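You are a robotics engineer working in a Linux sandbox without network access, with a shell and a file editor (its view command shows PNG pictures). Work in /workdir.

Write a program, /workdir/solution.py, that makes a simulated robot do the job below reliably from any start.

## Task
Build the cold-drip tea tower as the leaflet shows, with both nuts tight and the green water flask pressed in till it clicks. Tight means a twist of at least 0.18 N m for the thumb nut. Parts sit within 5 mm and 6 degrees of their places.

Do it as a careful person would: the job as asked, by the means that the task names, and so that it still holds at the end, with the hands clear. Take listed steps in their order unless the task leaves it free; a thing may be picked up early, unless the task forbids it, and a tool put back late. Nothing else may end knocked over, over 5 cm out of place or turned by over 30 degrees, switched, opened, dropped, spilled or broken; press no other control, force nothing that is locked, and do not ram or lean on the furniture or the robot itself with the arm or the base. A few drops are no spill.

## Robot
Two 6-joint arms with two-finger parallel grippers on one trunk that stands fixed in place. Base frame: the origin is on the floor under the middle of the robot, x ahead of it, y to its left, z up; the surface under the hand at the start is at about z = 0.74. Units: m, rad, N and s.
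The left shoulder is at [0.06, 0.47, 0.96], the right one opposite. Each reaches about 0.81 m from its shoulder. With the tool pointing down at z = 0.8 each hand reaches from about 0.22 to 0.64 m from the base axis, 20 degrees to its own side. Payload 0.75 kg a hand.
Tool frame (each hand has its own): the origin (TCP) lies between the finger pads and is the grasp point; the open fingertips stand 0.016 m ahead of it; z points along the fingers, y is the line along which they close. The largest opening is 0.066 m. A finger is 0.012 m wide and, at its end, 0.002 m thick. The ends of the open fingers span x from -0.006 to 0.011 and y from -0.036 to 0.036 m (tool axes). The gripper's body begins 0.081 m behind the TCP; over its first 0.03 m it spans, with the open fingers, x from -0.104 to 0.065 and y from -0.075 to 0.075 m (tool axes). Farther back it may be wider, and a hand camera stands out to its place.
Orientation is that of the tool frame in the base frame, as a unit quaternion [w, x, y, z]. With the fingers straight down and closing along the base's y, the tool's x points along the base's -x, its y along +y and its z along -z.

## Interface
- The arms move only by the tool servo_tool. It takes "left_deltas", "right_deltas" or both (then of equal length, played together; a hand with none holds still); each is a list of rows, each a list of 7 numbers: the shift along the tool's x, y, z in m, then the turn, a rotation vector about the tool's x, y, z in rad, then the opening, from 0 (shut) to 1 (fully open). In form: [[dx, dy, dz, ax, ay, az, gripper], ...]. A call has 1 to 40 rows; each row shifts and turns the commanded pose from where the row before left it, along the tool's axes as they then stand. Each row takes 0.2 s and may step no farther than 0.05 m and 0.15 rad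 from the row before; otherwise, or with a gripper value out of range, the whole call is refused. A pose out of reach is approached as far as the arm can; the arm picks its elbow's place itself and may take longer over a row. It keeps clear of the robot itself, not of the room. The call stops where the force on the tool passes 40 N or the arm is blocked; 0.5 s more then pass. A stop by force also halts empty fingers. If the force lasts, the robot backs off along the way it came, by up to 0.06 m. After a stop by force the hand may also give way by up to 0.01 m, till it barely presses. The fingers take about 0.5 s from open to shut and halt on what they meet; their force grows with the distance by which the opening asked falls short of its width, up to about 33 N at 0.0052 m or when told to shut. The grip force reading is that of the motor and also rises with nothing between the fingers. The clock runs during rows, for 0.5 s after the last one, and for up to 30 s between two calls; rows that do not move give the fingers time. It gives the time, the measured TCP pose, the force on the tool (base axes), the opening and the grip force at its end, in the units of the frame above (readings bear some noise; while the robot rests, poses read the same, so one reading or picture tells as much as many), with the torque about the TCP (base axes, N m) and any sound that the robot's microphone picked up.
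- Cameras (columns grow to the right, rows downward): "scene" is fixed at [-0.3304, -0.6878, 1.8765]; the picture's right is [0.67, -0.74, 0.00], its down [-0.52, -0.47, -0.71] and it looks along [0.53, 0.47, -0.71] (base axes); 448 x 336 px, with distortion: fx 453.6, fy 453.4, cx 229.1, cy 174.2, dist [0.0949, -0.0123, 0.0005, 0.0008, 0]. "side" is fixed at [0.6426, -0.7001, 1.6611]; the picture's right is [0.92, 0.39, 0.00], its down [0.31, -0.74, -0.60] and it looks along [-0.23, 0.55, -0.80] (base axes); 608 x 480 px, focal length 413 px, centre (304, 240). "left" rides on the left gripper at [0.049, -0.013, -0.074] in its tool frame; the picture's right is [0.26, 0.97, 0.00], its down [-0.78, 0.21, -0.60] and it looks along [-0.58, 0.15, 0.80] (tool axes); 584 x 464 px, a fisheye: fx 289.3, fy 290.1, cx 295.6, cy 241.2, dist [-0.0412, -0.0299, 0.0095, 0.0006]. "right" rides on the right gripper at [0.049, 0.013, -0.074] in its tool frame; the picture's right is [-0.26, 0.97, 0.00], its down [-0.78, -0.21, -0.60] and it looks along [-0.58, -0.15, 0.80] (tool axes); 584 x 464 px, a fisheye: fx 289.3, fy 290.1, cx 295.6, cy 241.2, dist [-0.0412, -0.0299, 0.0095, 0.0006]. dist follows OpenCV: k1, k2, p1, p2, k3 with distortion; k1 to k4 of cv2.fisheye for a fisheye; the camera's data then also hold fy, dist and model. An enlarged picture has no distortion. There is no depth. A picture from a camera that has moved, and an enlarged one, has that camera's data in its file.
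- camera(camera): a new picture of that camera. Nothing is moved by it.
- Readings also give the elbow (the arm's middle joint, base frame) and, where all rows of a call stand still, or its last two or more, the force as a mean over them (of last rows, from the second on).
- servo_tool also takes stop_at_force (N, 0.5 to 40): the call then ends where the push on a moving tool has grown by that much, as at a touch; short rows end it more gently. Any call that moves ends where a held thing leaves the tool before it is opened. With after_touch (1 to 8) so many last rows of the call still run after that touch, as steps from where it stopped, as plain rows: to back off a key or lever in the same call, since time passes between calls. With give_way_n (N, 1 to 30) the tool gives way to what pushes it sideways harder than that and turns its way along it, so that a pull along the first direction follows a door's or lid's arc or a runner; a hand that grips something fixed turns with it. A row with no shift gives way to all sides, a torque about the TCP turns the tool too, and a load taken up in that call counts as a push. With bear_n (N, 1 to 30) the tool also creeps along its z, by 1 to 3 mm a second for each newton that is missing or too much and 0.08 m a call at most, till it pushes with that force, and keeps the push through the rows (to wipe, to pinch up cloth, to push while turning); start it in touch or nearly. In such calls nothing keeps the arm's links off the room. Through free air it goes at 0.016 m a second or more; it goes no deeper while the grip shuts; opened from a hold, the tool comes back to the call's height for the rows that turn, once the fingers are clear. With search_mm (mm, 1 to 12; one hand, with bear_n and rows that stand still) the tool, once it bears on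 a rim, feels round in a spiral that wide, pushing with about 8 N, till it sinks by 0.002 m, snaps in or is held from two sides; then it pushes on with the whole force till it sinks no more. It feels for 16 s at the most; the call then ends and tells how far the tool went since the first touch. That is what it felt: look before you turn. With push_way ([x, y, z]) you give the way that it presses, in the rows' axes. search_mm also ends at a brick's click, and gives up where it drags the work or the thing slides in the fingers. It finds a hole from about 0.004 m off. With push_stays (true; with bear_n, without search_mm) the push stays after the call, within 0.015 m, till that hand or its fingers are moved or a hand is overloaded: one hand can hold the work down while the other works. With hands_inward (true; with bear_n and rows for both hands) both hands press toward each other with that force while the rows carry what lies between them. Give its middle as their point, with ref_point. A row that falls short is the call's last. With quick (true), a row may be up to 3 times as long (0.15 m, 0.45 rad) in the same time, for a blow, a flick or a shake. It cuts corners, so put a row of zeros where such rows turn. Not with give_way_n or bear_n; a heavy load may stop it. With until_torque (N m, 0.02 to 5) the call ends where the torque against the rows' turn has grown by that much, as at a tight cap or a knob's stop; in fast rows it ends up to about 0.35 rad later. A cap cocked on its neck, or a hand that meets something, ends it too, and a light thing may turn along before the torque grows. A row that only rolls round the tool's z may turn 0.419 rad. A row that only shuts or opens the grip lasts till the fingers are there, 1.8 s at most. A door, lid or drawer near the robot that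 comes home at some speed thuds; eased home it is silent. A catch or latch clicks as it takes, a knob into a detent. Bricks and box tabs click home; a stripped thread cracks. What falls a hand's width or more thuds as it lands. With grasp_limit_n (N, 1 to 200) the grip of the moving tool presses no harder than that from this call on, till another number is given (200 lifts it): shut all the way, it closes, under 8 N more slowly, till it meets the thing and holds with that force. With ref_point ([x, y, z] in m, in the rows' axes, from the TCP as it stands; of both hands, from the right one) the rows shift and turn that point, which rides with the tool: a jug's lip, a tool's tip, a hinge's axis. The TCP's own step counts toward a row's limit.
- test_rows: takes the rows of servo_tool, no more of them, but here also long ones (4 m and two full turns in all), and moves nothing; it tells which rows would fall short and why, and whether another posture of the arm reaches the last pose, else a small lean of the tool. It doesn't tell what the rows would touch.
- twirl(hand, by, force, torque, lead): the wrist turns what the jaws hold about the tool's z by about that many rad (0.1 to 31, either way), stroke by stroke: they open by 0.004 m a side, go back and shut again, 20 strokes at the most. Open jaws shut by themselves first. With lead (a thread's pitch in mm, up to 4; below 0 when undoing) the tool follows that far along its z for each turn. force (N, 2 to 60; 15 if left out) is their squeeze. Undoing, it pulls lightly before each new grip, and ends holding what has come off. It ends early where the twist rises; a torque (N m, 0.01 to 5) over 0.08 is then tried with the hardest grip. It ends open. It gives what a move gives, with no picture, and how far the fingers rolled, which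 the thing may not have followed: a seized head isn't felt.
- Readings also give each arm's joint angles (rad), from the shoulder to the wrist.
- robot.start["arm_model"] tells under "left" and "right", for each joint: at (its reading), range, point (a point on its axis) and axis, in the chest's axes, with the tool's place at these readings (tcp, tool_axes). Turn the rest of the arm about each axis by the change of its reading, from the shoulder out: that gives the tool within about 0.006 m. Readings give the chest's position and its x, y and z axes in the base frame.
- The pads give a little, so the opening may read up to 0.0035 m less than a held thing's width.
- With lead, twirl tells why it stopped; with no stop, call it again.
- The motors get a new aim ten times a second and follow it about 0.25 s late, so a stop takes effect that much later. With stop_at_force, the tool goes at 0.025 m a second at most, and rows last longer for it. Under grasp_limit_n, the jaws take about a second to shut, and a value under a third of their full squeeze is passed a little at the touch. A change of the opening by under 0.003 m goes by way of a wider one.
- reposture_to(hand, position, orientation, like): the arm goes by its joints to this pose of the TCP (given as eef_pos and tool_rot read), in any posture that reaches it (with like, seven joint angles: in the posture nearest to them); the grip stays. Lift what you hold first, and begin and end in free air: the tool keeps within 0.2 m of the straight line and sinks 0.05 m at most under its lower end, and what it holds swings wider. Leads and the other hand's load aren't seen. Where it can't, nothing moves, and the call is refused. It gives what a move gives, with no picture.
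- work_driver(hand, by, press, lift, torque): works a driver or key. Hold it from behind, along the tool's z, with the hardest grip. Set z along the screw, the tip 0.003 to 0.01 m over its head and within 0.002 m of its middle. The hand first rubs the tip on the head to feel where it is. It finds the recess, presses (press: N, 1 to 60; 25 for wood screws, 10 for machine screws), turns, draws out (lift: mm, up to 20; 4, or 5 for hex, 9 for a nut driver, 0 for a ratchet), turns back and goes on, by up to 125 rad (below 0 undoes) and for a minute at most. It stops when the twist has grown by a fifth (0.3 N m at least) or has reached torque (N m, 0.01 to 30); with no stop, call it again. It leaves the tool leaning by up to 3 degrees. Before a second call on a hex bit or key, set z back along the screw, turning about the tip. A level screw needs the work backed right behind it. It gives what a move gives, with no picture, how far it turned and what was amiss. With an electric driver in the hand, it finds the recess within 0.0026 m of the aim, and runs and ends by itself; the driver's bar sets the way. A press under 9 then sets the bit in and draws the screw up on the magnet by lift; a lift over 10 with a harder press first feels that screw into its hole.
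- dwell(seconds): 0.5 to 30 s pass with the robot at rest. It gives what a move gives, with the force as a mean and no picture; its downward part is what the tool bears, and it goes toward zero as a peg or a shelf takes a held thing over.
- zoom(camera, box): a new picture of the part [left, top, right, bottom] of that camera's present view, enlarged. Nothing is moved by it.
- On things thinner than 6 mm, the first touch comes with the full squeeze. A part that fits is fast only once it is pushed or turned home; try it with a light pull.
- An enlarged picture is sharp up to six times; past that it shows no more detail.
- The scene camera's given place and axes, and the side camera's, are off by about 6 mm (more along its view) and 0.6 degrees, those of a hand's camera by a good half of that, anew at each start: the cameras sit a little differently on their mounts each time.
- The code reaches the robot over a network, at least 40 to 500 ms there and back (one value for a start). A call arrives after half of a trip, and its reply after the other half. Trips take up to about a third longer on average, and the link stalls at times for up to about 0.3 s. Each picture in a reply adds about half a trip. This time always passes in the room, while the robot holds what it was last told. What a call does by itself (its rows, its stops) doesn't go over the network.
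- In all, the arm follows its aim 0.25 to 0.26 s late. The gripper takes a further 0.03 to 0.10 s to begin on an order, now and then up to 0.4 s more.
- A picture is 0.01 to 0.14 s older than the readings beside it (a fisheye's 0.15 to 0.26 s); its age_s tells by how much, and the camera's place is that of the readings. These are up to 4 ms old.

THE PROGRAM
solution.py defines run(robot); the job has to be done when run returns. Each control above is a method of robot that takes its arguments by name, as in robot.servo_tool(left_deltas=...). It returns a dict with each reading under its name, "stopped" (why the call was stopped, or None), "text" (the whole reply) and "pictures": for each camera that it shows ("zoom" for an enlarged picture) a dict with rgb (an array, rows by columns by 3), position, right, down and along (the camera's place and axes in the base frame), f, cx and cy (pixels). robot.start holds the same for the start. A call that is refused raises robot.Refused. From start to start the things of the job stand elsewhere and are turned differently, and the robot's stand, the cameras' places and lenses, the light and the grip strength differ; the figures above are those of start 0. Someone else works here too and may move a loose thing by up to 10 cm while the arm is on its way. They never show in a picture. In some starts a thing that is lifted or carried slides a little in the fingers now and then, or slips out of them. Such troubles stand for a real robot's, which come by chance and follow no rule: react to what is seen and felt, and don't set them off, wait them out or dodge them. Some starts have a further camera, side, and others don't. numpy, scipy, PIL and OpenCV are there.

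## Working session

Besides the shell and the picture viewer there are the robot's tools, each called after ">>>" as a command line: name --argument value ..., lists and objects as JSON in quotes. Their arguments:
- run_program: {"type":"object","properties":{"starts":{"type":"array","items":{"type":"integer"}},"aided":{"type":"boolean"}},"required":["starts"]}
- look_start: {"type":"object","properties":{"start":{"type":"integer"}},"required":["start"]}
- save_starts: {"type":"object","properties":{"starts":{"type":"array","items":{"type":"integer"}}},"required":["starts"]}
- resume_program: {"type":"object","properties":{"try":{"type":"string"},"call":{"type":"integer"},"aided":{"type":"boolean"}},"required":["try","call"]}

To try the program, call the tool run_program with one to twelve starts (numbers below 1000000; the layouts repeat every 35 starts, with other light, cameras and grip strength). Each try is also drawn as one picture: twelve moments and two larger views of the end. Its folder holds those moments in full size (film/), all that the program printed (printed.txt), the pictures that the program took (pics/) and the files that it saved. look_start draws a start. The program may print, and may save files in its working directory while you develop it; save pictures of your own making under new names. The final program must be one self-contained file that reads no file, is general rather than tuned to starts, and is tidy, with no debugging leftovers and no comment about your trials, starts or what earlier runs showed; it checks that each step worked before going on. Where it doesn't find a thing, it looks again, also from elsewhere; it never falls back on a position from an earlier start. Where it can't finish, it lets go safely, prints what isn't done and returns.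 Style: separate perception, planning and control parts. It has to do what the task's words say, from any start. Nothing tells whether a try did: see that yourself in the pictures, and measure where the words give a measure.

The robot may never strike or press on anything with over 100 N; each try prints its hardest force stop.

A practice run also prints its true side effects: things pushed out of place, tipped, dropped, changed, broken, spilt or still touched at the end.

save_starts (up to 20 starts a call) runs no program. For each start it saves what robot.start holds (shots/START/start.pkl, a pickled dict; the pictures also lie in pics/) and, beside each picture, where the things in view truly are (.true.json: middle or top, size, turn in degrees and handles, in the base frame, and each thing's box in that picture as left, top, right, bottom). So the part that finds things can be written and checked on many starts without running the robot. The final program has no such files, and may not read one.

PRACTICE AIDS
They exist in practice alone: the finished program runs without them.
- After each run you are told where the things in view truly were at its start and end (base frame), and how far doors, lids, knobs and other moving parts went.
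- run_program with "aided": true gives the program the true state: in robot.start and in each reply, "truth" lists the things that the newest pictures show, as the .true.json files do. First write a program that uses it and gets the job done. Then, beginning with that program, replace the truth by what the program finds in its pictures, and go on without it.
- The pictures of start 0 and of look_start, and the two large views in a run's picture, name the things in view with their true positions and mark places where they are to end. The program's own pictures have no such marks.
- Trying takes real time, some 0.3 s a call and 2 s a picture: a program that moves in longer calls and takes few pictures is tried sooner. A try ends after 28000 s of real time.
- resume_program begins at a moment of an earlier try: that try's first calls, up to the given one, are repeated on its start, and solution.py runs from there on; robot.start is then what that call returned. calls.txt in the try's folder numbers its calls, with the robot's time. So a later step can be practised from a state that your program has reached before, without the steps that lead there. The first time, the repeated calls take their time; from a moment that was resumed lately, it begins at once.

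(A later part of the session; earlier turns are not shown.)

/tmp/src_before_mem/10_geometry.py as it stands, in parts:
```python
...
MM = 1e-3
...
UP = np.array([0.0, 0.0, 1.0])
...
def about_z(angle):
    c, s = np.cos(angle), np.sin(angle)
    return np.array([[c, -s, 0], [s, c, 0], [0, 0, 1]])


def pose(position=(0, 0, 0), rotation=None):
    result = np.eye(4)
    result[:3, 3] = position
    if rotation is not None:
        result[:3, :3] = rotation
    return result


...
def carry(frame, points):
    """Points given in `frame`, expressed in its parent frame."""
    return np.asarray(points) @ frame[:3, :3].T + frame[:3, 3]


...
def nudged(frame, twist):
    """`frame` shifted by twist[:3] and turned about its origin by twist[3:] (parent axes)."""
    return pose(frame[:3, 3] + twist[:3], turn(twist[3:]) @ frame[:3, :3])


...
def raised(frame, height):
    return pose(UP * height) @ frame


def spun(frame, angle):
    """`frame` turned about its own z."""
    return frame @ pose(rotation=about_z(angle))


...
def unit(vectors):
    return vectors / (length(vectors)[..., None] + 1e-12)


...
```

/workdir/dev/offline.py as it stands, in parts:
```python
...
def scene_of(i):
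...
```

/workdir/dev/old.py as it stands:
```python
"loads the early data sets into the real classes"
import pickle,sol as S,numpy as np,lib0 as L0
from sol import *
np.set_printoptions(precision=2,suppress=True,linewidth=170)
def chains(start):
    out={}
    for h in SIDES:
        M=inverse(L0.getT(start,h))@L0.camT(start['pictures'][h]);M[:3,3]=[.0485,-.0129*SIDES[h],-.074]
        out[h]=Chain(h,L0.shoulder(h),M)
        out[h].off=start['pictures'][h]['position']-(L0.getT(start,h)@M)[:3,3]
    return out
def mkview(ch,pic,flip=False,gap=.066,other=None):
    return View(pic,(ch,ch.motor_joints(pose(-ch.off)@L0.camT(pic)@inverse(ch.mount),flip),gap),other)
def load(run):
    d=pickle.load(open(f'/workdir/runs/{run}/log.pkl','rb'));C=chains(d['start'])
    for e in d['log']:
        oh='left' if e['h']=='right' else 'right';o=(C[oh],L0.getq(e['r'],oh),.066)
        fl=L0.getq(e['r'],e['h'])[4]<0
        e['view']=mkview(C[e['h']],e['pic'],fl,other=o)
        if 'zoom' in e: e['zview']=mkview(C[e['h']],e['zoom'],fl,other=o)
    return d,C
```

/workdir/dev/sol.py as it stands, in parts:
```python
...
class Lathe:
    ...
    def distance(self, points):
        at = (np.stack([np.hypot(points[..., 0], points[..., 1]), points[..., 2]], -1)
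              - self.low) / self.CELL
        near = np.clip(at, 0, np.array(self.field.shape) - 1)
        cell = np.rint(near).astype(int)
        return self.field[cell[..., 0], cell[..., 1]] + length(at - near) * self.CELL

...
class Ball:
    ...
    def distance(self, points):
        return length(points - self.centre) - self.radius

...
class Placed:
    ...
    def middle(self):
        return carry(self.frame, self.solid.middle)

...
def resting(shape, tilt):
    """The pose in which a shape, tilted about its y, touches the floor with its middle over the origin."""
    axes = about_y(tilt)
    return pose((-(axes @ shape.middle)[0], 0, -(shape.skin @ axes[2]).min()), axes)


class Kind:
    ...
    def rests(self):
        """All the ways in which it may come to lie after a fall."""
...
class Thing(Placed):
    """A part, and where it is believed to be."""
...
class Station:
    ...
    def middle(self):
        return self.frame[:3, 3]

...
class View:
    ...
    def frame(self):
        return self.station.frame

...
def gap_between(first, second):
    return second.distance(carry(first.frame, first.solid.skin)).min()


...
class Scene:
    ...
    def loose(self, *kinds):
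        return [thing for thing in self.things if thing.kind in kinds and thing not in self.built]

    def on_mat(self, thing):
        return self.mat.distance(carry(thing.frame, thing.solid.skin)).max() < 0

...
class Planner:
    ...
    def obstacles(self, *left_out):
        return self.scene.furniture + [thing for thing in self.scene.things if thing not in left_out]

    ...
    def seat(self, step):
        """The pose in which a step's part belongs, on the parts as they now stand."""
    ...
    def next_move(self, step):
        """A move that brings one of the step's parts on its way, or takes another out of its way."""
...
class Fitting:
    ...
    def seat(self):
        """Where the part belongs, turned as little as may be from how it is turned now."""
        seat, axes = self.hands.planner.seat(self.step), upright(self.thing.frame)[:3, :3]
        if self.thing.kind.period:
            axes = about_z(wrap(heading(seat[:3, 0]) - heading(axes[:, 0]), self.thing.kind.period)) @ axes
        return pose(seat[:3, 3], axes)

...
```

View /workdir/runs/029_start108/film.png

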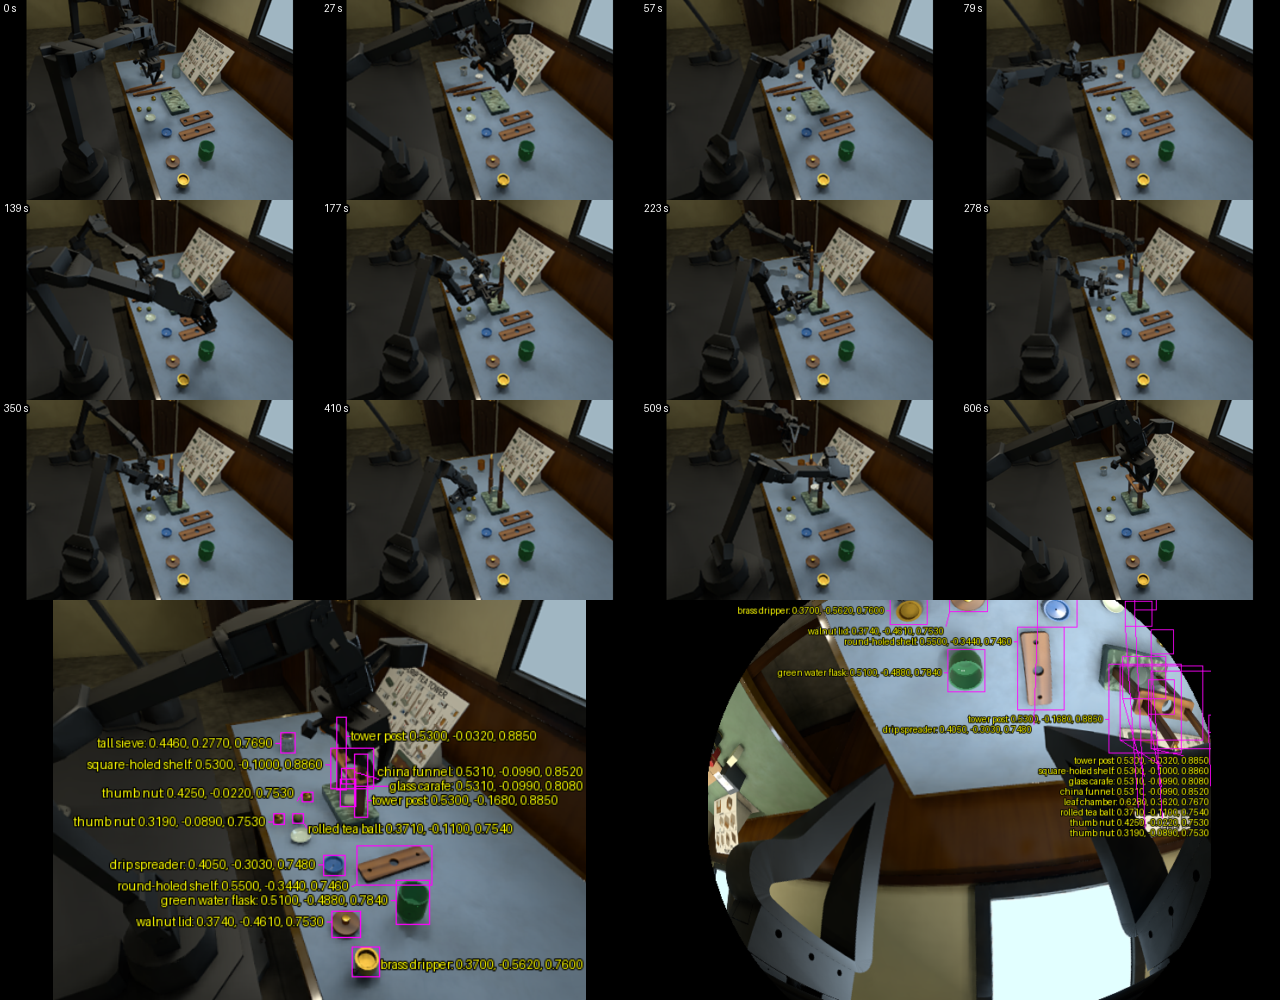

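```bash
cd /workdir; for d in runs/0{1,2}*; do f=$d/log.txt; [ -f $f ] || f=$(find $d -name log.txt | head -1); [ -n "$f" ] && awk -v d=$d '/plan /{p=$0} /SETBACK.*slipped/{s=1; sp=p; w=$0} s&&/search \[/{print d, substr(w,20,40), "|", substr(sp,12,60), "|", substr($0,19,120); s=0}' $f; done | sed 's/array//g; s/  */ /g' | cut -c6-230
```

```text
023_start12 CK travel the brass dripper slipped out | plan r c0.6 t50 at [ 384 -421 779] q[-0.2 0.4 2.6 -1. | h [('dripper', ([ 391.3, -407.7, 760. ]), 0)]
024_start5 ACK travel the square-holed shelf slippe | plan set down squar r c0.7 t10 at [ 599 -266 761] q[ 0.4 | [('squar', ([ 686. , -122.6, 745.9]), 0)]
026_start15 ACK nudge the thumb nut slipped out of t | plan fit nut r c0.7 t20 at [310 40 762] q[ 1.2 0.8 1.3 | h [('dish', ([ 358.8, -179.9, 746. ]), 0)]
026_start39 ACK nudge the round-holed shelf slipped | plan set down round r c0.8 t20 at [ 658 -351 761] q[ 0.2 | h [('round', ([ 713.6, -349.3, 746. ]), 0)]
026_start39 ACK nudge the thumb nut slipped out of t | plan fit nut l c1.4 t60 at [537 184 759] q[-0.3 0.8 1.8 | h [('dish', ([ 406.8, -174.1, 746. ]), 0)]
026_start41 ACK nudge the thumb nut slipped out of t | plan fit nut r c1.0 t40 at [ 367 -293 761] q[ 0.8 0.7 1 | h []
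026_start9 ACK nudge the thumb nut slipped out of t | plan fit nut l c0.5 t-40 at [291 304 757] q[-0.6 0.7 1.8 | h [('dish', ([312.5, -19.5, 746. ]), 0)]
028_start11 ACK nudge the leaf chamber slipped out o | plan fit chamber l c0.3 t-60 at [571 298 800] q[-0. 0.9 | h [('chamber', ([575.8, 289.7, 777.4]), 0)]
028_start12 ACK nudge the thumb nut slipped out of t | plan fit nut l c0.9 t40 at [375 31 761] q[-1.2 0.9 1.4 | h [('dish', ([ 312.3, -118.7, 746. ]), 0), ('nut', ([375.7, -4. , 750.9]), 131)]
028_start13 ACK nudge the green water flask slipped | plan fit flask r c0.1 t-60 at [ 375 -309 810] q[ 0.9 0.7 | h [('flask', ([ 375.7, -319.5, 784.1]), 0), ('dish', ([ 304.9, -128. , 746.4]), 173)]
028_start76 ACK travel the glass carafe slipped out | plan fit carafe r c0.2 t-60 at [379 -59 819] q[0.6 0.8 1.6 | h [('carafe', ([ 479.2, -220.7, 782.6]), 0), ('dish', ([ 404.3, -218.5, 746.1]), 0)]
028_start8 ACK nudge the square-holed shelf slipped | plan fit squar r c1.3 t45 at [ 353 -199 760] q[ 1. 0.6 | h [('squar', ([ 421.5, -200.4, 745.9]), 0), ('dish', ([357.8, -80.4, 746. ]), 0)]
028_start8 ACK travel the brass dripper slipped out | plan fit dripper r c1.1 t40 at [ 334 -391 780] q[ 0.3 0. | h []
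029_start108 ACK nudge the leaf chamber slipped out o | plan fit chamber l c0.6 t80 at [594 297 803] q[-0.1 0.9 | h [('chamber', ([641.9, 350.6, 765.1]), 90)]
029_start110 ACK travel the thumb nut slipped out of | plan fit nut r c0.5 t-40 at [ 327 -380 757] q[0.2 0.7 1.9 | h [('nut', ([ 317.4, -380.9, 753. ]), 0), ('dish', ([ 309.5, -175. , 746. ]), 0), ('dripper', ([ 367.7,
029_start119 ACK nudge the china funnel slipped out o | plan fit funnel l c0.8 t50 at [378 450 762] q[-0.3 0.5 2 | h [('funnel', ([378.8, 460.5, 749.9]), 0)]
029_start122 ACK nudge the leaf chamber slipped out o | plan fit chamber l c0.1 t-60 at [449 476 800] q[ 0.4 0.7 | h [('chamber', ([449.6, 466.2, 777.4]), 0)]
029_start122 ACK travel the brass dripper slipped out | plan set down dripper l c0.1 t10 at [397 26 780] q[-0.9 | h [('dripper', ([312.1, 91.9, 761.1]), 178), ('dish', ([357.1, -76.2, 746. ]), 0)]
029_start76 ACK travel the brass dripper slipped out | plan fit dripper r c0.5 t-50 at [ 452 -303 775] q[0. 0.6 | h [('flask', ([ 534.9, -295.2, 784.1]), 0), ('dripper', ([ 481.1, -295.1, 760. ]), 0), ('dish', ([ 404.
029_start76 ACK travel the walnut lid slipped out of | plan fit lid r c0.5 t50 at [ 584 -561 772] q[-0.5 0.8 1 | h [('lid', ([ 603.7, -548.2, 753.5]), 0)]
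```

```bash
cd /workdir; cat src/40_scene.py; cat dev/offline.py
```

```text
# ======================================================================================
# Perception: what stands where
# ======================================================================================

TABLE_AREA = np.array([[0.2, -0.72], [0.9, 0.66]])
WORK_AREA = np.array([[0.2, -0.58], [0.75, 0.58]])
ON_TABLE = spread_of(10 * MM, 0.1 * MM, 0.001, 0.2)
FALLEN = spread_of(10 * MM, 2 * MM, 0.05, 0.2)
SLID = spread_of(2 * MM, 0.001 * MM, 1e-5, 0.02)
ON_TOWER = spread_of(1 * MM, 0.5 * MM, 0.006, 0.01)
IN_HAND = spread_of(3 * MM, 3 * MM, 0.04, 0.03)
CAMERA_PLAY = spread_of(1 * MM, 1 * MM, 0.003, 0.003)
SHOWS_FROM_AFAR, SHOWS = 0.33, 0.45


def play_of(views):
    return {view.station: CAMERA_PLAY for view in views}


def end_play(views):
    for view in views:
        view.station.update()


def best_views(thing, views, count):
    def worth(view):
        shown = len(view.tones_of(carry(thing.frame, thing.solid.skin)))
        return shown / length(view.eye - thing.middle)
    return [view for view in sorted(views, key=worth)[-count:] if worth(view) > 0]


def holds_tea(sieve, view):
    """Whether, seen from above, the sieve is much darker inside than on its steel rim."""
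    rim, inside = (view.tones_of(carry(sieve.frame, circle(r * MM, z * MM, 2 * MM)[0]))[:, 2]
                   for r, z in ((23, 58), (4, 20)))
    return len(rim) > 0 and len(inside) > 0 and np.median(rim) - np.median(inside) > 0.4


def gap_between(first, second):
    return second.distance(carry(first.frame, first.solid.skin)).min()


def overlap(first, second):
    """Whether two things reach into each other by more than a rough guess may be off."""
    def depth(a, b):
        return -b.solid.hull.distance(carry(inverse(b.frame) @ a.frame, [*a.solid.skin, a.solid.middle])).min()

    return (length(first.middle - second.middle) < first.solid.reach + second.solid.reach
            and max(depth(first, second), depth(second, first)) > 3.5 * MM)


class Scene:
    """The parts found so far, the mat on which they lie, and the leaflet, which is in the arms' way.

    `built` gives the pose in which each part of the tower belongs, the plinth first.
    """

    def __init__(self, chains):
        self.calibration = Calibration(chains)
        self.things, self.built, self.mat = [], {}, None
        self.furniture = [Placed(PLATFORM, pose()),
                          Placed(box((200, 1000), (-800, 800), (700, 840)), pose())]

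    def all_of(self, kind):
        return [thing for thing in self.things if thing.kind is kind]

    def missing(self):
        return [kind for kind, count in STOCK.items() for _ in range(count - len(self.all_of(kind)))]

    def loose(self, *kinds):
        return [thing for thing in self.things if thing.kind in kinds and thing not in self.built]

    def on_mat(self, thing):
        return self.mat.distance(carry(thing.frame, thing.solid.skin)).max() < 0

    def forget(self, thing):
        self.things.remove(thing)
        self.built.pop(thing, None)

    def straighten(self):
        """Takes the tower, which sways a little under a hand, to stand straight again."""
        for thing, frame in self.built.items():
            thing.frame = frame

    def take_stock(self, views):
        """Calibrates the arms and finds the parts, both from the same views."""
        self.calibration.solve(views)
        for _ in range(2):
            if self.missing() and self.search(views, *TABLE_AREA):
                spreads = dict.fromkeys(self.things, ON_TABLE)
                Fit(self.things, views, self.things, spreads, self.calibration).solve(2 * MM)
        self.furniture[1:] = [self._leaflet(self.calibration.landmarks)]
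        self.mat = Overview(views, *WORK_AREA).mat()

    def search(self, views, low, high, fallen=False):
        """Looks for the missing parts in an area of the table; returns those it finds."""
        overview, found = Overview(views, low, high), []
        guesses = [guess for kind in dict.fromkeys(self.missing())
                   for rest in (kind.rests if fallen else [kind.rest])
                   for guess in overview.candidates(kind, rest, 3 * STOCK[kind])]
        guesses = [thing for score, thing in sorted(guesses, key=lambda guess: -guess[0]) if score > 0.15]
        while guesses := [guess for guess in guesses if guess.kind in self.missing()
                          and not any(overlap(guess, other) for other in self.things)]:
            rivals = [guess for guess in guesses if guess is guesses[0]
                      or fallen and guess.kind is guesses[0].kind and overlap(guess, guesses[0])]
            shares = [self.refit(rival, best_views(rival, views, 6)) for rival in rivals]
            if max(shares) > SHOWS_FROM_AFAR:
                found.append(rivals[np.argmax(shares)])
                self.things.append(found[-1])
            guesses = [guess for guess in guesses if guess not in rivals]
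        return found

    def review(self, views, low, high):
        """Looks in an area of the table for the missing parts, and for those that have moved."""
        near = [thing for thing in self.loose(*STOCK) if (low < thing.middle[:2]).all() and (thing.middle[:2] < high).all()]
        unseen = [thing for thing in near if not self.confirm(thing, best_views(thing, views, 6))]
        for thing in unseen:
            self.forget(thing)
        self.search(views, low, high, fallen=True)
        for thing in unseen:
            if thing.kind in self.missing() and not any(overlap(thing, other) for other in self.things):
                self.things.append(thing)

    def refit(self, thing, views):
        """Measures a loose part anew; tells how well it shows."""
        laid_out = np.allclose(thing.frame[2], raised(thing.kind.rest, TABLE_Z)[2], atol=0.003)
        spread, before = ON_TABLE if laid_out else FALLEN, thing.frame
        Fit([thing], views, self.things, {thing: spread}).solve(2.5 * MM, 1 * MM)
        share = Fit([thing], views, self.things, {thing: spread, **play_of(views)}).solve(1 * MM).support(thing)
        thing.spin_like(before)
        self.find_knob(thing, views)
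        end_play(views)
        return share

    def find_knob(self, thing, views, most=np.pi):
        """Turns the dripper, which is round but for its dark knob, till that fits the pictures."""
        def evidence(angle):
            frame = spun(thing.frame, angle)
            outlines = outlines_of([Thing(KNOB, frame)], views, [Thing(DRIPPER, frame), *others])
            return 3 * np.cos(angle) + sum(
                (outline.support() - 0.4) @ (0.5 + 2 * outline.tangents[:, 1] ** 2)
                + np.tanh(outline.darkness() - 0.2).sum() for outline in outlines)

        if thing.kind is DRIPPER:
            others, best = [other for other in self.things if other is not thing], 0
            for angles in (np.arange(-most, most, 0.03), np.linspace(-0.02, 0.02, 5)):
                best = max(best + angles, key=evidence)
            thing.frame = spun(thing.frame, best)

    def confirm(self, thing, views):
        """Tells whether a loose part is about where it was; if so, it is measured anew."""
        before = thing.frame
        if self.refit(thing, views) < SHOWS:
            thing.frame = before
        return thing.frame is not before

    def follow_tower(self, views):
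        """Measures anew where the tower stands, for it slides when it is pushed."""
        self.straighten()
        tower = list(self.built)
        spreads = {tower[0]: SLID, **play_of(views)}
        Fit(tower, views, self.things, spreads, stacked=True).solve(2.5 * MM, 0.7 * MM)
        self.built = {thing: thing.frame for thing in tower}
        end_play(views)

    def measure_at_tower(self, thing, views, pivot):
        """Measures a part at the tower against what is built; tells how well it shows."""
        whole = [view for view in views if view.fisheye is not None]
        self.follow_tower(whole)
        self.track(thing, whole, pivot)
        others = [other for other in self.built if other is not thing]
        spreads = {thing: IN_HAND, **dict.fromkeys(others[1:], ON_TOWER), **play_of(views)}
        share = Fit([thing] + others, views, self.things, spreads).solve(1.5 * MM).support(thing)
        thing.face(pivot[:3, 1])
        self.find_knob(thing, views, 0.6)
        return share

    def track(self, thing, views, pivot):
        """Finds a part again that may have slid or swung about the y axis of `pivot`."""
        expected, best = thing.frame, (-1, None)
        swing = min(8 * MM / length(carry(expected, thing.solid.skin) - pivot[:3, 3]).max(), 0.15)
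        droops = np.outer([0, 1, -1, 2, -2, 3, -3], [0, 0, 0, 0, swing, 0])
        slides = np.random.default_rng(0).normal(0, [5 * MM, MM, 5 * MM, swing / 3, swing, swing / 3], (24, 6))
        for attempt, slip in enumerate([*droops, *slides]):
            origin = best[1] if attempt >= len(droops) and attempt % 2 else expected
            thing.frame = pivot @ nudged(pose(), slip) @ inverse(pivot) @ origin
            Fit([thing], views, self.things, {thing: 2 * IN_HAND}).solve(3 * MM, 1 * MM)
            fit = Fit([thing], views, self.things, {thing: IN_HAND, **play_of(views)}).solve(0.8 * MM, 0.5 * MM)
            best = max(best, (fit.support(thing), thing.frame), key=lambda found: found[0])
            end_play(views)
            if best[0] > 0.75 - 0.009 * attempt:
                break
        thing.frame = best[1]
        thing.face(pivot[:3, 1])

    @staticmethod
    def _leaflet(landmarks):
        """A block behind the leaning plane on which most of the high landmarks lie."""
        points = landmarks[(np.abs(landmarks - [0.8, 0.1, 0.92]) < [0.25, 0.6, 0.13]).all(1)]
        if len(points) < 20:
            return Placed(box((680, 1000), (-150, 500), (740, 1040)), pose())
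        trios = points[np.random.default_rng(0).integers(len(points), size=(200, 3))]
        normals = unit(np.cross(trios[:, 1] - trios[:, 0], trios[:, 2] - trios[:, 0]))
        close = np.abs(((points - trios[:, :1]) * normals[:, None]).sum(2)) < 4 * MM
        points = points[close[(close.sum(1) * (length(normals) > 0.9)).argmax()]]
        normal = np.linalg.svd(points - points.mean(0), full_matrices=False)[2][2]
        normal *= np.sign(normal[0])
        across = unit(np.cross(UP, normal))
        frame = pose(points.mean(0), np.c_[normal, across, np.cross(normal, across)])
        local = within(frame, points) / MM
        return Placed(box((-2, 150), (local[:, 1].min() - 25, local[:, 1].max() + 25),
                          (-300, local[:, 2].max() + 25)), frame)


"plans all steps on the saved layouts"
from old import *
import lay,time,sys
def scene_of(i):
    C=chains(pickle.load(open('/workdir/shots/0/start.pkl','rb')));sc=Scene(C.values())
    for t in lay.truth(i):
        k=[k for k in STOCK if k.name in t['name']][0];yaw=np.radians(t['yaw']+(90 if k is POST else 0))
        th=Thing(k,pose([*t['centre'][:2],.74],about_z(yaw))@k.rest@pose([0,.006*(k is DRIPPER),0]));sc.things.append(th)
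    p=sc.all_of(PLINTH)[0];sc.built={p:p.frame};x,y=p.frame[:2,3]
    sc.furniture[1:]=[Placed(box((0,150),(-210,210),(0,300)),pose([max(.69,x+.16),y+.27,.74],about_y(.48)))]
    sc.mat=box((x*1e3-250,750),(max(y*1e3-640,-580),min(y*1e3+640,580)),(0,2000))
    return sc,C
def desc(P,s):
    T=s.tool;q=P.chains[s.side].joints(T,s.flipped)
    return f"{s.cost:.1f} t{np.degrees(np.arccos(-T[2,2]))*(1 if T[2,0]<=0 else -1):.0f}{'F' if s.flipped else ''}"
if __name__=='__main__':
  for i in map(int,sys.argv[1:]):
    sc,C=scene_of(i);P=Planner(sc,C);out=[];t0=time.time()
    if sc.missing(): print('missing',[k.name for k in sc.missing()])
    def show(m): return f'[{m.how[0] if m.how!="fit" else ""} {m.thing.kind.name[-4:] if m.how!="fit" else ""} {m.take.side[0]} {desc(P,m.take)}>{desc(P,m.put)}{(m.put.part[:2,3]*100).astype(int) if m.how!="fit" else ""}]'.replace('[  ','[')
    for t in list(dict.fromkeys(P.hemmed_in())):
        m=P.aside(t);out.append('EARLY'+(show(m) if m else t.kind.name+'FAIL'))
        if m: t.frame=m.put.part
    for st in STEPS:
        if not sc.loose(st.kind): sc.things+=[Thing(st.kind,pose([.4,-.6,.74]))]
        s=st.kind.name.split()[-1][:4]+':';th=sc.loose(st.kind)[0]
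        for k in range(5):
            try: m=P.next_move(st)
            except Setback as e: s+='FAIL';break
            s+=show(m);th=m.thing;th.frame=m.put.part
            if m.how=='fit': break
        else: s+='LOOP'
        th.frame=P.seat(st);sc.built[th]=th.frame
        if k or 'FAIL' in s or m.cost>-.3: out.append(s)
        if st.kind is TEA_BALL: th.frame=raised(th.frame,-.049)
        if st.kind is NUT: th.frame=raised(th.frame,-.0075)
    print(i,f'{time.time()-t0:.0f}s',*out,flush=True)
```

```bash
cd /workdir; cat src/10_geometry.py | sed -n 1,125p; cat > dev/fallen.py <<'E'
"plans the rescue of fallen parts"
from offline import *
import multiprocessing as mp
def tilt(f): return np.degrees(np.arccos(np.clip(f[2,2],-1,1)))
def settle(th):
    k=th.kind
    if k.period and k is not DRIPPER: return
    sec=np.mgrid[-0.04:0:0.5*MM,0:1,0:0.1:0.5*MM].reshape(3,-1).T;sec=sec[k.shape.distance(sec)<=0]
    c=np.array([0,0,np.average(sec[:,2],weights=sec[:,0])])
    h=lambda t:carry(resting(k.shape,np.radians(t)),c)[2]
    t0=t=tilt(th.frame);R=np.array([tilt(r) for r in k.rests])
    if abs(R-t).min()<3: return
    t=R[R<t].max() if h(t+1)>h(t-1) else R[R>t].min()
    ax=unit(np.cross(UP,th.frame[:3,2]));m=th.middle
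    th.frame=nudged(th.frame,np.r_[0,0,0,ax*np.radians(t-t0)]);th.frame=pose(m-th.middle)@th.frame
    if k is DRIPPER and 60<t<120:
        th.frame=min((spun(th.frame,a) for a in np.arange(0,6.28,.03)),key=lambda f:abs(f[2,1]-.5))
    th.frame=raised(th.frame,.74-carry(th.frame,th.solid.skin)[:,2].min())
def case(a):
    i,n,r=a;sc,C=scene_of(i);P=Planner(sc,C);rnd=np.random.default_rng(i*1000+n*10+r);t0=time.time()
    for st in STEPS[:n]:
        if not sc.loose(st.kind): sc.things+=[Thing(st.kind,pose([.4,-.6,.74]))]
        th=sc.loose(st.kind)[0];th.frame=P.seat(st);sc.built[th]=th.frame
    st=STEPS[n]
    if not sc.loose(st.kind): return a,'-',0
    th=sc.loose(st.kind)[0];p=th.middle[:2]
    while 1:
        th.frame=pose([*(p+rnd.normal(0,.04,2)),.74],about_z(rnd.uniform(0,6.28)))@st.kind.rests[r]
        if st.kind is DRIPPER and abs(th.frame[2,2])<.5: th.frame=spun(th.frame,rnd.uniform(-3.14,3.14))
        if carry(th.frame,th.solid.skin)[:,2].min()>.739 and sc.on_mat(th) and all(gap_between(th,o)>.002 for o in P.obstacles(th)): break
    s='';at=(th.middle[:2]*100).astype(int)
    for k in range(8):
        try: m=P.next_move(st)
        except Setback as e: s+=f'FAIL{at}';break
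        s+=m.how[0].upper() if m.thing is not th else m.how[0]+(f'{tilt(m.put.part):.0f}' if tilt(m.put.part)>3 else '');m.thing.frame=m.put.part
        if m.how=='fit': break
        settle(m.thing)
    else: s+='LOOP'
    return a,s,time.time()-t0
if __name__=='__main__':
    L=range(int(sys.argv[1]));N=list(map(int,sys.argv[2:])) or (2,3,5,6,8,10,12,13,14)
    with mp.Pool(4) as p:
      for n in N:
        for r in range(1,len(STEPS[n].kind.rests)):
            R=p.map(case,[(i,n,r) for i in L])
            print(STEPS[n].kind.name,f'{tilt(STEPS[n].kind.rests[r]):.0f}',f'{max(x[2] for x in R):.0f}s',*[x[1] for x in R],flush=True)
E
nproc; time ./p dev/fallen.py 8
```

```text
"""Builds the cold-drip tea tower with two arms.

Geometry    rigid motions, the arms' kinematics and the shapes of the parts
Perception  self-calibration of the arms; finding and measuring parts in pictures
Planning    grasps, placements and collision-free paths
Control     accurate motion of the soft arms
Job         the leaflet's steps, each one checked before the next
"""
import collections
import contextlib
import copy
import functools
import itertools
from typing import NamedTuple

import cv2
import numpy as np
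import scipy.sparse as sparse
from scipy.linalg import block_diag
from scipy.sparse.csgraph import connected_components, dijkstra
from scipy.spatial import ConvexHull, KDTree
from scipy.spatial.distance import cdist
from scipy.spatial.transform import Rotation

# ======================================================================================
# Geometry: rigid motions
# ======================================================================================

MM = 1e-3
TABLE_Z = 0.74
UP = np.array([0.0, 0.0, 1.0])


def turn(vector):
    """Rotation matrix of a rotation vector."""
    return cv2.Rodrigues(np.array(vector, float))[0]


def turn_of(matrix):
    """Rotation vector of a rotation matrix."""
    return Rotation.from_matrix(matrix).as_rotvec()


def about_x(angle):
    c, s = np.cos(angle), np.sin(angle)
    return np.array([[1, 0, 0], [0, c, -s], [0, s, c]])


def about_y(angle):
    c, s = np.cos(angle), np.sin(angle)
    return np.array([[c, 0, s], [0, 1, 0], [-s, 0, c]])


def about_z(angle):
    c, s = np.cos(angle), np.sin(angle)
    return np.array([[c, -s, 0], [s, c, 0], [0, 0, 1]])


def pose(position=(0, 0, 0), rotation=None):
    result = np.eye(4)
    result[:3, 3] = position
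    if rotation is not None:
        result[:3, :3] = rotation
    return result


def inverse(frame):
    return pose(-frame[:3, :3].T @ frame[:3, 3], frame[:3, :3].T)


def carry(frame, points):
    """Points given in `frame`, expressed in its parent frame."""
    return np.asarray(points) @ frame[:3, :3].T + frame[:3, 3]


def within(frame, points):
    """Points given in the parent frame, expressed in `frame`."""
    return (np.asarray(points) - frame[:3, 3]) @ frame[:3, :3]


def nudged(frame, twist):
    """`frame` shifted by twist[:3] and turned about its origin by twist[3:] (parent axes)."""
    return pose(frame[:3, 3] + twist[:3], turn(twist[3:]) @ frame[:3, :3])


def difference(frame, reference):
    """The twist that nudges `reference` into `frame`."""
    return np.r_[frame[:3, 3] - reference[:3, 3], turn_of(frame[:3, :3] @ reference[:3, :3].T)]


def raised(frame, height):
    return pose(UP * height) @ frame


def spun(frame, angle):
    """`frame` turned about its own z."""
    return frame @ pose(rotation=about_z(angle))


def length(vectors):
    return np.linalg.norm(vectors, axis=-1)


def unit(vectors):
    return vectors / (length(vectors)[..., None] + 1e-12)


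def wrap(angle, period=2 * np.pi):
    return (angle + period / 2) % period - period / 2


def heading(vector):
    return np.arctan2(vector[..., 1], vector[..., 0])


# ======================================================================================
# Geometry: the arms
# ======================================================================================

SIDES = {"left": 1, "right": -1}
UPPER_ARM = np.array([0.05955, 0.0, 0.3])
FOREARM = 0.3
HAND_LENGTH = 0.1998
JOINT_LOW = np.array([-3.054, -1.815, 0.035, -3.054, -1.833, -3.054])
JOINT_HIGH = np.array([3.054, 1.222, 3.107, 3.054, 2.199, 3.054])
2
glass carafe 90 6s f f f Ssf FAIL[62 24] f FAIL[67 15] FAIL[63 16]
glass carafe 180 2s FAIL[50 19] FAIL[54 44] FAIL[35 31] FAIL[63 18] FAIL[60 19] FAIL[40 16] FAIL[64 15] FAIL[62 18]
china funnel 180 2s FAIL[57 40] FAIL[33 35] FAIL[50 20] FAIL[51 15] FAIL[39  0] FAIL[39 35] FAIL[64 38] FAIL[45 16]
leaf chamber 90 3s f f f f sf FAIL[60 25] sf f
leaf chamber 180 4s FAIL[32 39] FAIL[65 43] FAIL[57 32] FAIL[61 24] FAIL[63 29] FAIL[59 14] FAIL[55 27] FAIL[53 29]
sieve 84 2s f f f f sf f f f
sieve 180 1s FAIL[33 19] FAIL[60 37] FAIL[42 40] FAIL[43 20] FAIL[41 17] FAIL[26 -9] FAIL[40 14] FAIL[35 15]
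drip spreader 180 3s FAIL[ 31 -18] FAIL[ 41 -12] FAIL[44  0] FAIL[ 37 -25] FAIL[ 39 -27] FAIL[ 29 -29] FAIL[ 44 -45] FAIL[ 32 -11]
thumb nut 90 39s F f F F F f F F
thumb nut 130 104s F f F F F F F F
thumb nut 180 2s F F F F F F F F
brass dripper 56 5s FAIL[ 49 -37] FAIL[ 40 -38] FAIL[ 37 -35] FAIL[ 41 -52] FAIL[ 38 -39] FAIL[ 39 -36] FAIL[ 46 -27] FAIL[ 67 -54]
brass dripper 90 15s f f sf f FAIL[ 44 -33] f f FAIL[ 65 -50]
brass dripper 180 7s FAIL[ 46 -37] FAIL[ 40 -37] FAIL[ 40 -31] FAIL[ 39 -55] FAIL[ 40 -38] FAIL[ 45 -35] FAIL[ 37 -30] FAIL[ 65 -53]
green water flask 90 0s f f f f f f f f
green water flask 180 2s FAIL[ 43 -44] FAIL[ 34 -20] FAIL[ 57 -52] FAIL[ 47 -52] FAIL[ 64 -45] FAIL[ 43 -52] FAIL[ 54 -39] FAIL[ 57 -54]
walnut lid 147 1s FAIL[ 31 -22] FAIL[ 43 -26] FAIL[ 71 -11] FAIL[ 37 -48] FAIL[ 56 -46] FAIL[ 31 -48] FAIL[ 58 -50] FAIL[ 32 -53]
walnut lid 180 0s FAIL[ 35 -39] FAIL[ 52 -20] FAIL[ 66 -16] FAIL[ 35 -50] FAIL[ 55 -40] FAIL[ 26 -42] FAIL[ 62 -53] FAIL[ 37 -43]
real	3m42.402s
user	6m28.795s
sys	0m0.454s
```

```bash
cd /workdir; cp -r src /tmp/src_029; cat dev/ed.py; grep -n "def aimed" -A8 src/*.py; grep -n "resting\|\.rests\|\.stances(" src/*.py dev/*.py | grep -v "^dev/sol.py"; cat src/60_control.py
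```

```text
def sub(path, old, new, count=1):
    import glob
    path=glob.glob(f'/workdir/src/{path}*')[0] if path.isdigit() else path
    s=open(path).read(); assert s.count(old)>=1, (path, old); assert count!=1 or s.count(old)==1, ('many',path,old)
    open(path,'w').write(s.replace(old,new))
def between(path, start, end, new):
    "replaces from start up to (not including) end; end None = end of file"
    import glob
    path=glob.glob(f'/workdir/src/{path}*')[0] if path.isdigit() else path
    s=open(path).read(); assert s.count(start)==1,(start,s.count(start)); i=s.index(start); j=len(s) if end is None else s.index(end,i+1)
    open(path,'w').write(s[:i]+new+s[j:])
src/10_geometry.py:130:def aimed(azimuth, tilt, roll=0.0):
src/10_geometry.py-131-    """The tool's axes when it points down and then tilts toward an azimuth."""
src/10_geometry.py-132-    return about_z(azimuth) @ about_y(np.pi - tilt) @ about_z(roll)
src/10_geometry.py-133-
src/10_geometry.py-134-
src/10_geometry.py-135-class Chain:
src/10_geometry.py-136-    """One arm's kinematics: as its motors tell it, and as it truly is.
src/10_geometry.py-137-
src/10_geometry.py-138-    `errors` holds the shift (3) and turn (3) of the shoulder, the zero errors of joints
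src/20_parts.py:50:def resting(shape, tilt):
src/20_parts.py:66:        self.tint, self.rest = np.array(tint), resting(shape, tilt)
src/20_parts.py:80:        return [resting(self.shape, tilt) for tilt in np.sort(heading(sides[steady])) if tilt > -0.01]
src/40_scene.py:99:                   for rest in (kind.rests if fallen else [kind.rest])
src/50_plan.py:339:        return {(side, k): self.stances(side, thing, grasp, frame, self.rise_over(thing, grasp, frame, depth), sweeps)
dev/fallen.py:10:    h=lambda t:carry(resting(k.shape,np.radians(t)),c)[2]
dev/fallen.py:11:    t0=t=tilt(th.frame);R=np.array([tilt(r) for r in k.rests])
dev/fallen.py:28:        th.frame=pose([*(p+rnd.normal(0,.04,2)),.74],about_z(rnd.uniform(0,6.28)))@st.kind.rests[r]
dev/fallen.py:44:        for r in range(1,len(STEPS[n].kind.rests)):
dev/fallen.py:46:            print(STEPS[n].kind.name,f'{tilt(STEPS[n].kind.rests[r]):.0f}',f'{max(x[2] for x in R):.0f}s',*[x[1] for x in R],flush=True)
# ======================================================================================
# Control: one arm
# ======================================================================================

class Arm:
    """Moves one arm by its readings.

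    The joints are soft and stick: each one sags, and moves only once its command has gained
    a `lead` as large as its friction. Fine moves allow for that and are corrected one by one.
    The shoulder's sag and friction grow with each metre by which the wrist is held out.
    """

    FRICTION, SHOULDER_FRICTION = np.array([2.4, 4.8, 7.6, 2.6, 3.5, 3.1]) * 1e-3, 0.034
    SAG, SHOULDER_SAG = np.array([0, -4, 5, 0, 2, 0]) * 1e-3, 0.064
    TRUSTED = np.array([0.6, 0.85, 0.6, 0.6, 0.6, 0.6])  # share of the friction that a reversal allows for
    STRAIGHT_WRIST = 0.15

    def __init__(self, robot, side):
        self.robot, self.side = robot, side
        self.signs = np.array([-1, 1, 1, -1, 1, -1]) if side == "left" else np.ones(6)
        start, picture = robot.start, robot.start["pictures"][side]
        self.command = self._pose_read(start)
        mount = inverse(self.command) @ self._camera_read(picture)
        mount[:3, 3] = 0.0485, -0.0129 * SIDES[side], -0.074
        self.picture_offset = picture["position"] - carry(self.command, mount[:3, 3])
        self.chain = Chain(side, (0.06, 0.47 * SIDES[side], 0.96), mount)
        self.extra_sag, self.lead = np.zeros(6), np.zeros(6)
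        self.partner, self.adrift, self.heard = None, True, ""
        self.opening, self.held, self.grip, self.held_gap = 1.0, None, None, 0.0
        self._read(start)

    # ---- readings

    def _pose_read(self, reply):
        rotation = Rotation.from_quat(np.roll(reply[f"{self.side}_tool_rot"], -1))
        return pose(reply[f"{self.side}_eef_pos"], rotation.as_matrix())

    @staticmethod
    def _camera_read(picture):
        axes = np.c_[picture["right"], picture["down"], picture["along"]]
        return pose(picture["position"], Rotation.from_matrix(axes).as_matrix())

    def _read(self, reply):
        """Takes a reply's readings; the tool's position refines the rounded joint angles."""
        q = np.delete(reply[f"{self.side}_joint angles"], 2) * self.signs
        weights = np.repeat([6.0, 0.6], 3)
        slopes = self.chain.jacobian(q) * weights[:, None]
        miss = difference(self._pose_read(reply), self.chain.motor_pose(q)) * weights
        self.q = q + np.linalg.solve(slopes.T @ slopes + np.eye(6), slopes.T @ miss)
        self.gap = reply[f"{self.side}_finger_gap"]
        self.force = np.array(reply.get(f"{self.side}_mean force", reply[f"{self.side}_force"]))
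        self.moment = np.array(reply[f"{self.side}_moment"])
        self.heard += "".join(line for line in reply["text"].splitlines() if line.startswith("heard"))
        if self.held:
            self.held.frame = self.tool @ self.grip

    def _check(self, reply):
        """Takes in a reply for both arms; a stop or a lost part is a setback."""
        trouble = reply["stopped"] or ""
        for arm in (self, self.partner):
            arm._read(reply)
        if trouble or "out of reach" in reply["text"]:
            self.command, self.lead = self.chain.motor_pose(self.q), self._stuck(self._sag(self.q), self.q)
            self.adrift = self.partner.adrift = True
        for arm in (self, self.partner):
            if arm.held and (arm.gap < 0.6 * arm.held_gap or f"{arm.side} hand): the held thing left" in trouble):
                lost, arm.held = arm.held, None
                raise Lost(lost, "slipped out of the fingers")
        if trouble:
            raise Setback(trouble)

    def hold(self, thing):
        """From now on the thing, as it stands, moves with the tool."""
        self.held, self.grip, self.held_gap = thing, inverse(self.tool) @ thing.frame, self.gap

    @property
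    def load(self):
        return Placed(self.held.solid, self.grip) if self.held else None

    @property
    def tool(self):
        return self.chain.tool(self.q)

    @property
    def state(self):
        return self.chain, self.q, self.gap

    def look(self):
        picture = self.robot.camera(camera=self.side)["pictures"][self.side]
        tool = pose(-self.picture_offset) @ self._camera_read(picture) @ inverse(self.chain.mount)
        q = self.chain.motor_joints(tool, self.q[4] < 0)
        self.q = self.q if np.isnan(q).any() else self.q + wrap(q - self.q)
        return View(picture, Station(self.state, self.partner.state))

    def look_closely(self, spots):
        """A whole picture and, if it shows the spots, an enlarged one of them."""
        view = self.look()
        pixels = view.project(spots)
        pixels = pixels[view.shows(pixels, 30)]
        if not len(pixels):
            return [view]
        area = np.r_[pixels.min(0) - 20, pixels.max(0) + 20].astype(int).tolist()
        picture = self.robot.zoom(camera=self.side, box=area)["pictures"]["zoom"]
        return [view, View(picture, view.station)]

    # ---- commands

    def _held_out(self, q):
        return np.eye(6)[1] * length((self.chain.links(q)[0][3] - self.chain.shoulder)[:2])

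    def _friction(self, q):
        return self.FRICTION + self.SHOULDER_FRICTION * self._held_out(q)

    def _sag(self, q):
        return self.SAG + self.SHOULDER_SAG * self._held_out(q) + self.extra_sag

    def _stuck(self, lead, q):
        return np.clip(lead, -self._friction(q), self._friction(q))

    def send(self, poses, pace=0.03, rest=0, **options):
        """Leads the command through these poses, at most `pace` a row, and then rests."""
        aims = self.chain.motor_joints(np.array([self.command, *poses]), self.q[4] < 0)
        rows, changes = [], np.nan_to_num(wrap(np.diff(aims, axis=0)))
        for goal, change, q in zip(poses, changes, self.q + changes.cumsum(0)):
            axes, way = self.command[:3, :3], goal[:3, 3] - self.command[:3, 3]
            swing = turn_of(axes.T @ goal[:3, :3])
            count = int(max(length(way) / pace, length(swing) / min(0.14, 5 * pace))) + 1
            rows += [[*way @ axes @ turn(swing * k / count) / count, *swing / count, self.opening]
                     for k in range(count)]
            self.command, self.lead = goal, self._stuck(self.lead + change, q)
        rows = np.array(rows + [[0] * 6 + [self.opening]] * rest, float).round(7).tolist()
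        for first in range(0, len(rows), 40):
            self._check(self.robot.servo_tool(**{f"{self.side}_deltas": rows[first:first + 40]}, **options))

    def _reposture(self, q):
        goal = self.chain.motor_pose(q)
        orientation = np.roll(Rotation.from_matrix(goal[:3, :3]).as_quat(), 1)
        try:
            reply = self.robot.reposture_to(
                hand=self.side, position=goal[:3, 3].tolist(), orientation=orientation.tolist(),
                like=np.insert(q * self.signs, 2, 0).tolist())
        except self.robot.Refused as refusal:
            raise NoWay(f"the {self.side} arm can't change its posture: {refusal}") from None
        self.command, self.adrift = goal, False
        self._check(reply)

    def travel(self, path, pace=0.04, rest=0):
        """Goes through the postures by the joints; a straight wrist is passed by reposturing."""
        if self.adrift:
            self._reposture(self.q - self._sag(self.q))
        aims = []
        for start, end in itertools.pairwise([self.q, *path]):
            stops = [self.chain.motor_pose(q) for q in np.linspace(start, end, 9)]
            twists = np.array([difference(b, a) for a, b in itertools.pairwise(stops)])
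            count = 8.3 * max(length(twists[:, :3]).max() / pace,
                              length(twists[:, 3:]).max() / min(0.14, 5 * pace))
            aims += [q + self._friction(q) * np.tanh((end - start) / 0.01) - self._sag(q)
                     for q in np.linspace(start, end, int(count) + 2)[1:]]
        poses, previous, skipped = [], self.q, False
        for q in np.clip(aims, JOINT_LOW + JOINT_MARGIN / 2, JOINT_HIGH - JOINT_MARGIN / 2):
            if abs(q[4]) < self.STRAIGHT_WRIST:
                skipped = True
                continue
            if skipped or q[4] * previous[4] < 0:
                self.send(poses, pace)
                self._reposture(q)
                poses = []
            else:
                poses.append(self.chain.motor_pose(q))
            previous, skipped = q, False
        self.send(poses, pace, rest)
        if np.abs(wrap(self.q - previous)).max() > 0.2:
            raise Setback(f"the {self.side} arm didn't get to where it was sent")
        self.extra_sag += np.repeat([0.5, 0.2], 3) * np.clip(
            wrap(self.q - previous) + self.lead - self._sag(self.q), -0.02, 0.02)

    def set_gap(self, gap, force=200):
        self.opening = float(np.clip(gap / FULL_GAP, 0, 1))
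        self.send([], rest=1, grasp_limit_n=force)

    # ---- fine moves

    @property
    def borne(self):
        """The upward force on the tool, judged by its moment about the shoulder."""
        lever = self.tool[:3, 3] - self.chain.shoulder
        return self.force[2] - lever[2] * (self.force[:2] @ lever[:2]) / (lever[:2] @ lever[:2])

    def miss(self, goal, point):
        """The shift of a point of the tool, and the turn, that are left to the goal."""
        return difference(goal @ pose(point), self.tool @ pose(point))

    def _order(self, wanted, point):
        """The twist of the command that should give this twist of a point of the tool.

        Turns of the command are followed coarsely, so it only shifts if that will do.
        """
        midway = self.q + np.linalg.solve(self.chain.jacobian(self.q, point), wanted) / 2
        to_joints = np.linalg.inv(self.chain.jacobian(midway, point))
        to_tool = self.chain.jacobian(midway + self.chain.zero_errors(), point)
        friction = self.TRUSTED * self._friction(self.q)
        low, high = np.minimum(self.lead, -friction), np.maximum(self.lead, friction)
        for turning in (wanted[3:].any(), True):
            order = wanted.copy()
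            for _ in range(60):
                lead = self.lead + to_joints @ order
                short = wanted - to_tool @ (lead - np.clip(lead, low, high))
                order += 0.6 * np.repeat([1, turning], 3) * short
            if length(short[3:]) < 0.016:
                break
        return order, lead

    def nudge(self, shift, swing=(0, 0, 0), point=(0, 0, 0), pace=0.015, rest=0):
        """Shifts a point of the tool and turns the tool about it; returns how far it went.

        Before a turn, the joints that reverse are given their lead, so that all start together.
        """
        q, start, base = self.q, carry(self.tool, point), self.chain.base()[:3, :3]
        wanted = np.r_[shift @ base, swing @ base]
        order, lead = self._order(wanted, point)
        reversing = length(wanted[3:]) > 0.03 and length((order - wanted)[:3]) > 4 * MM
        self.send([nudged(self.command @ pose(point), twist) @ inverse(pose(point))
                   for twist in [order - wanted] * int(reversing) + [order]], pace, rest)
        if length(shift) < 10 * MM:
            moved, friction = self.q - q, self._friction(self.q)
            lead = np.clip(lead - moved, -1.3 * friction, 1.3 * friction)
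            self.lead = lead + 0.5 * (np.abs(moved) > 0.002) * (np.sign(moved) * friction - lead)
        return carry(self.tool, point) - start

    def rise(self, height, rest=0):
        """Lifts the tool straight up, by that much even if it was pressing on something."""
        top = self.tool[2, 3] + height
        self.nudge(UP * 3 * MM)
        for _ in range(3):
            if top - self.tool[2, 3] > 4 * MM:
                self.nudge(UP * (top - self.tool[2, 3]), rest=rest)

    def unload(self):
        """Takes the weight of the arm off what it bears on."""
        for least in (2.5, 5, 5):
            if self.borne > least:
                self.nudge(UP * min(self.borne - 1, 30) * 0.8 * MM)

    def lower(self, goal, point, tolerance=np.inf, turn_tolerance=np.inf, stride=8 * MM, push=3.5):
        """Brings a point of the tool down to where it is at the goal, keeping it plumb above.

        It sinks only while it is about within the tolerances of the plumb line and of the
        goal's turn, and stops where it bears on something with `push`. Returns the height
        that is left.
        """
        ahead = 0
        for attempt in range(16 + int(4 * abs(self.miss(goal, point)[2]) / stride)):
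            miss = self.miss(goal, point)
            aside, left, turned = length(miss[:2]), -miss[2], length(miss[3:])
            easing = 1 + attempt / 16
            askew = turned > turn_tolerance * easing
            if left < 1.2 * MM and aside < tolerance * easing and not askew:
                break
            if ahead > 12 * MM + 1.5 * MM * push or self.borne > push + 2 * (ahead < MM):
                break
            sink = min(left, stride) * (left > 1.2 * MM and aside < 2 * tolerance * easing + left / 8)
            went = self.nudge(np.r_[miss[:2] * (aside > tolerance / 2), -sink], miss[3:] * askew, point)
            ahead = 0 if -went[2] > max(0.6 * sink, 1.2 * MM) else ahead + sink + went[2]
        return -self.miss(goal, point)[2]
```

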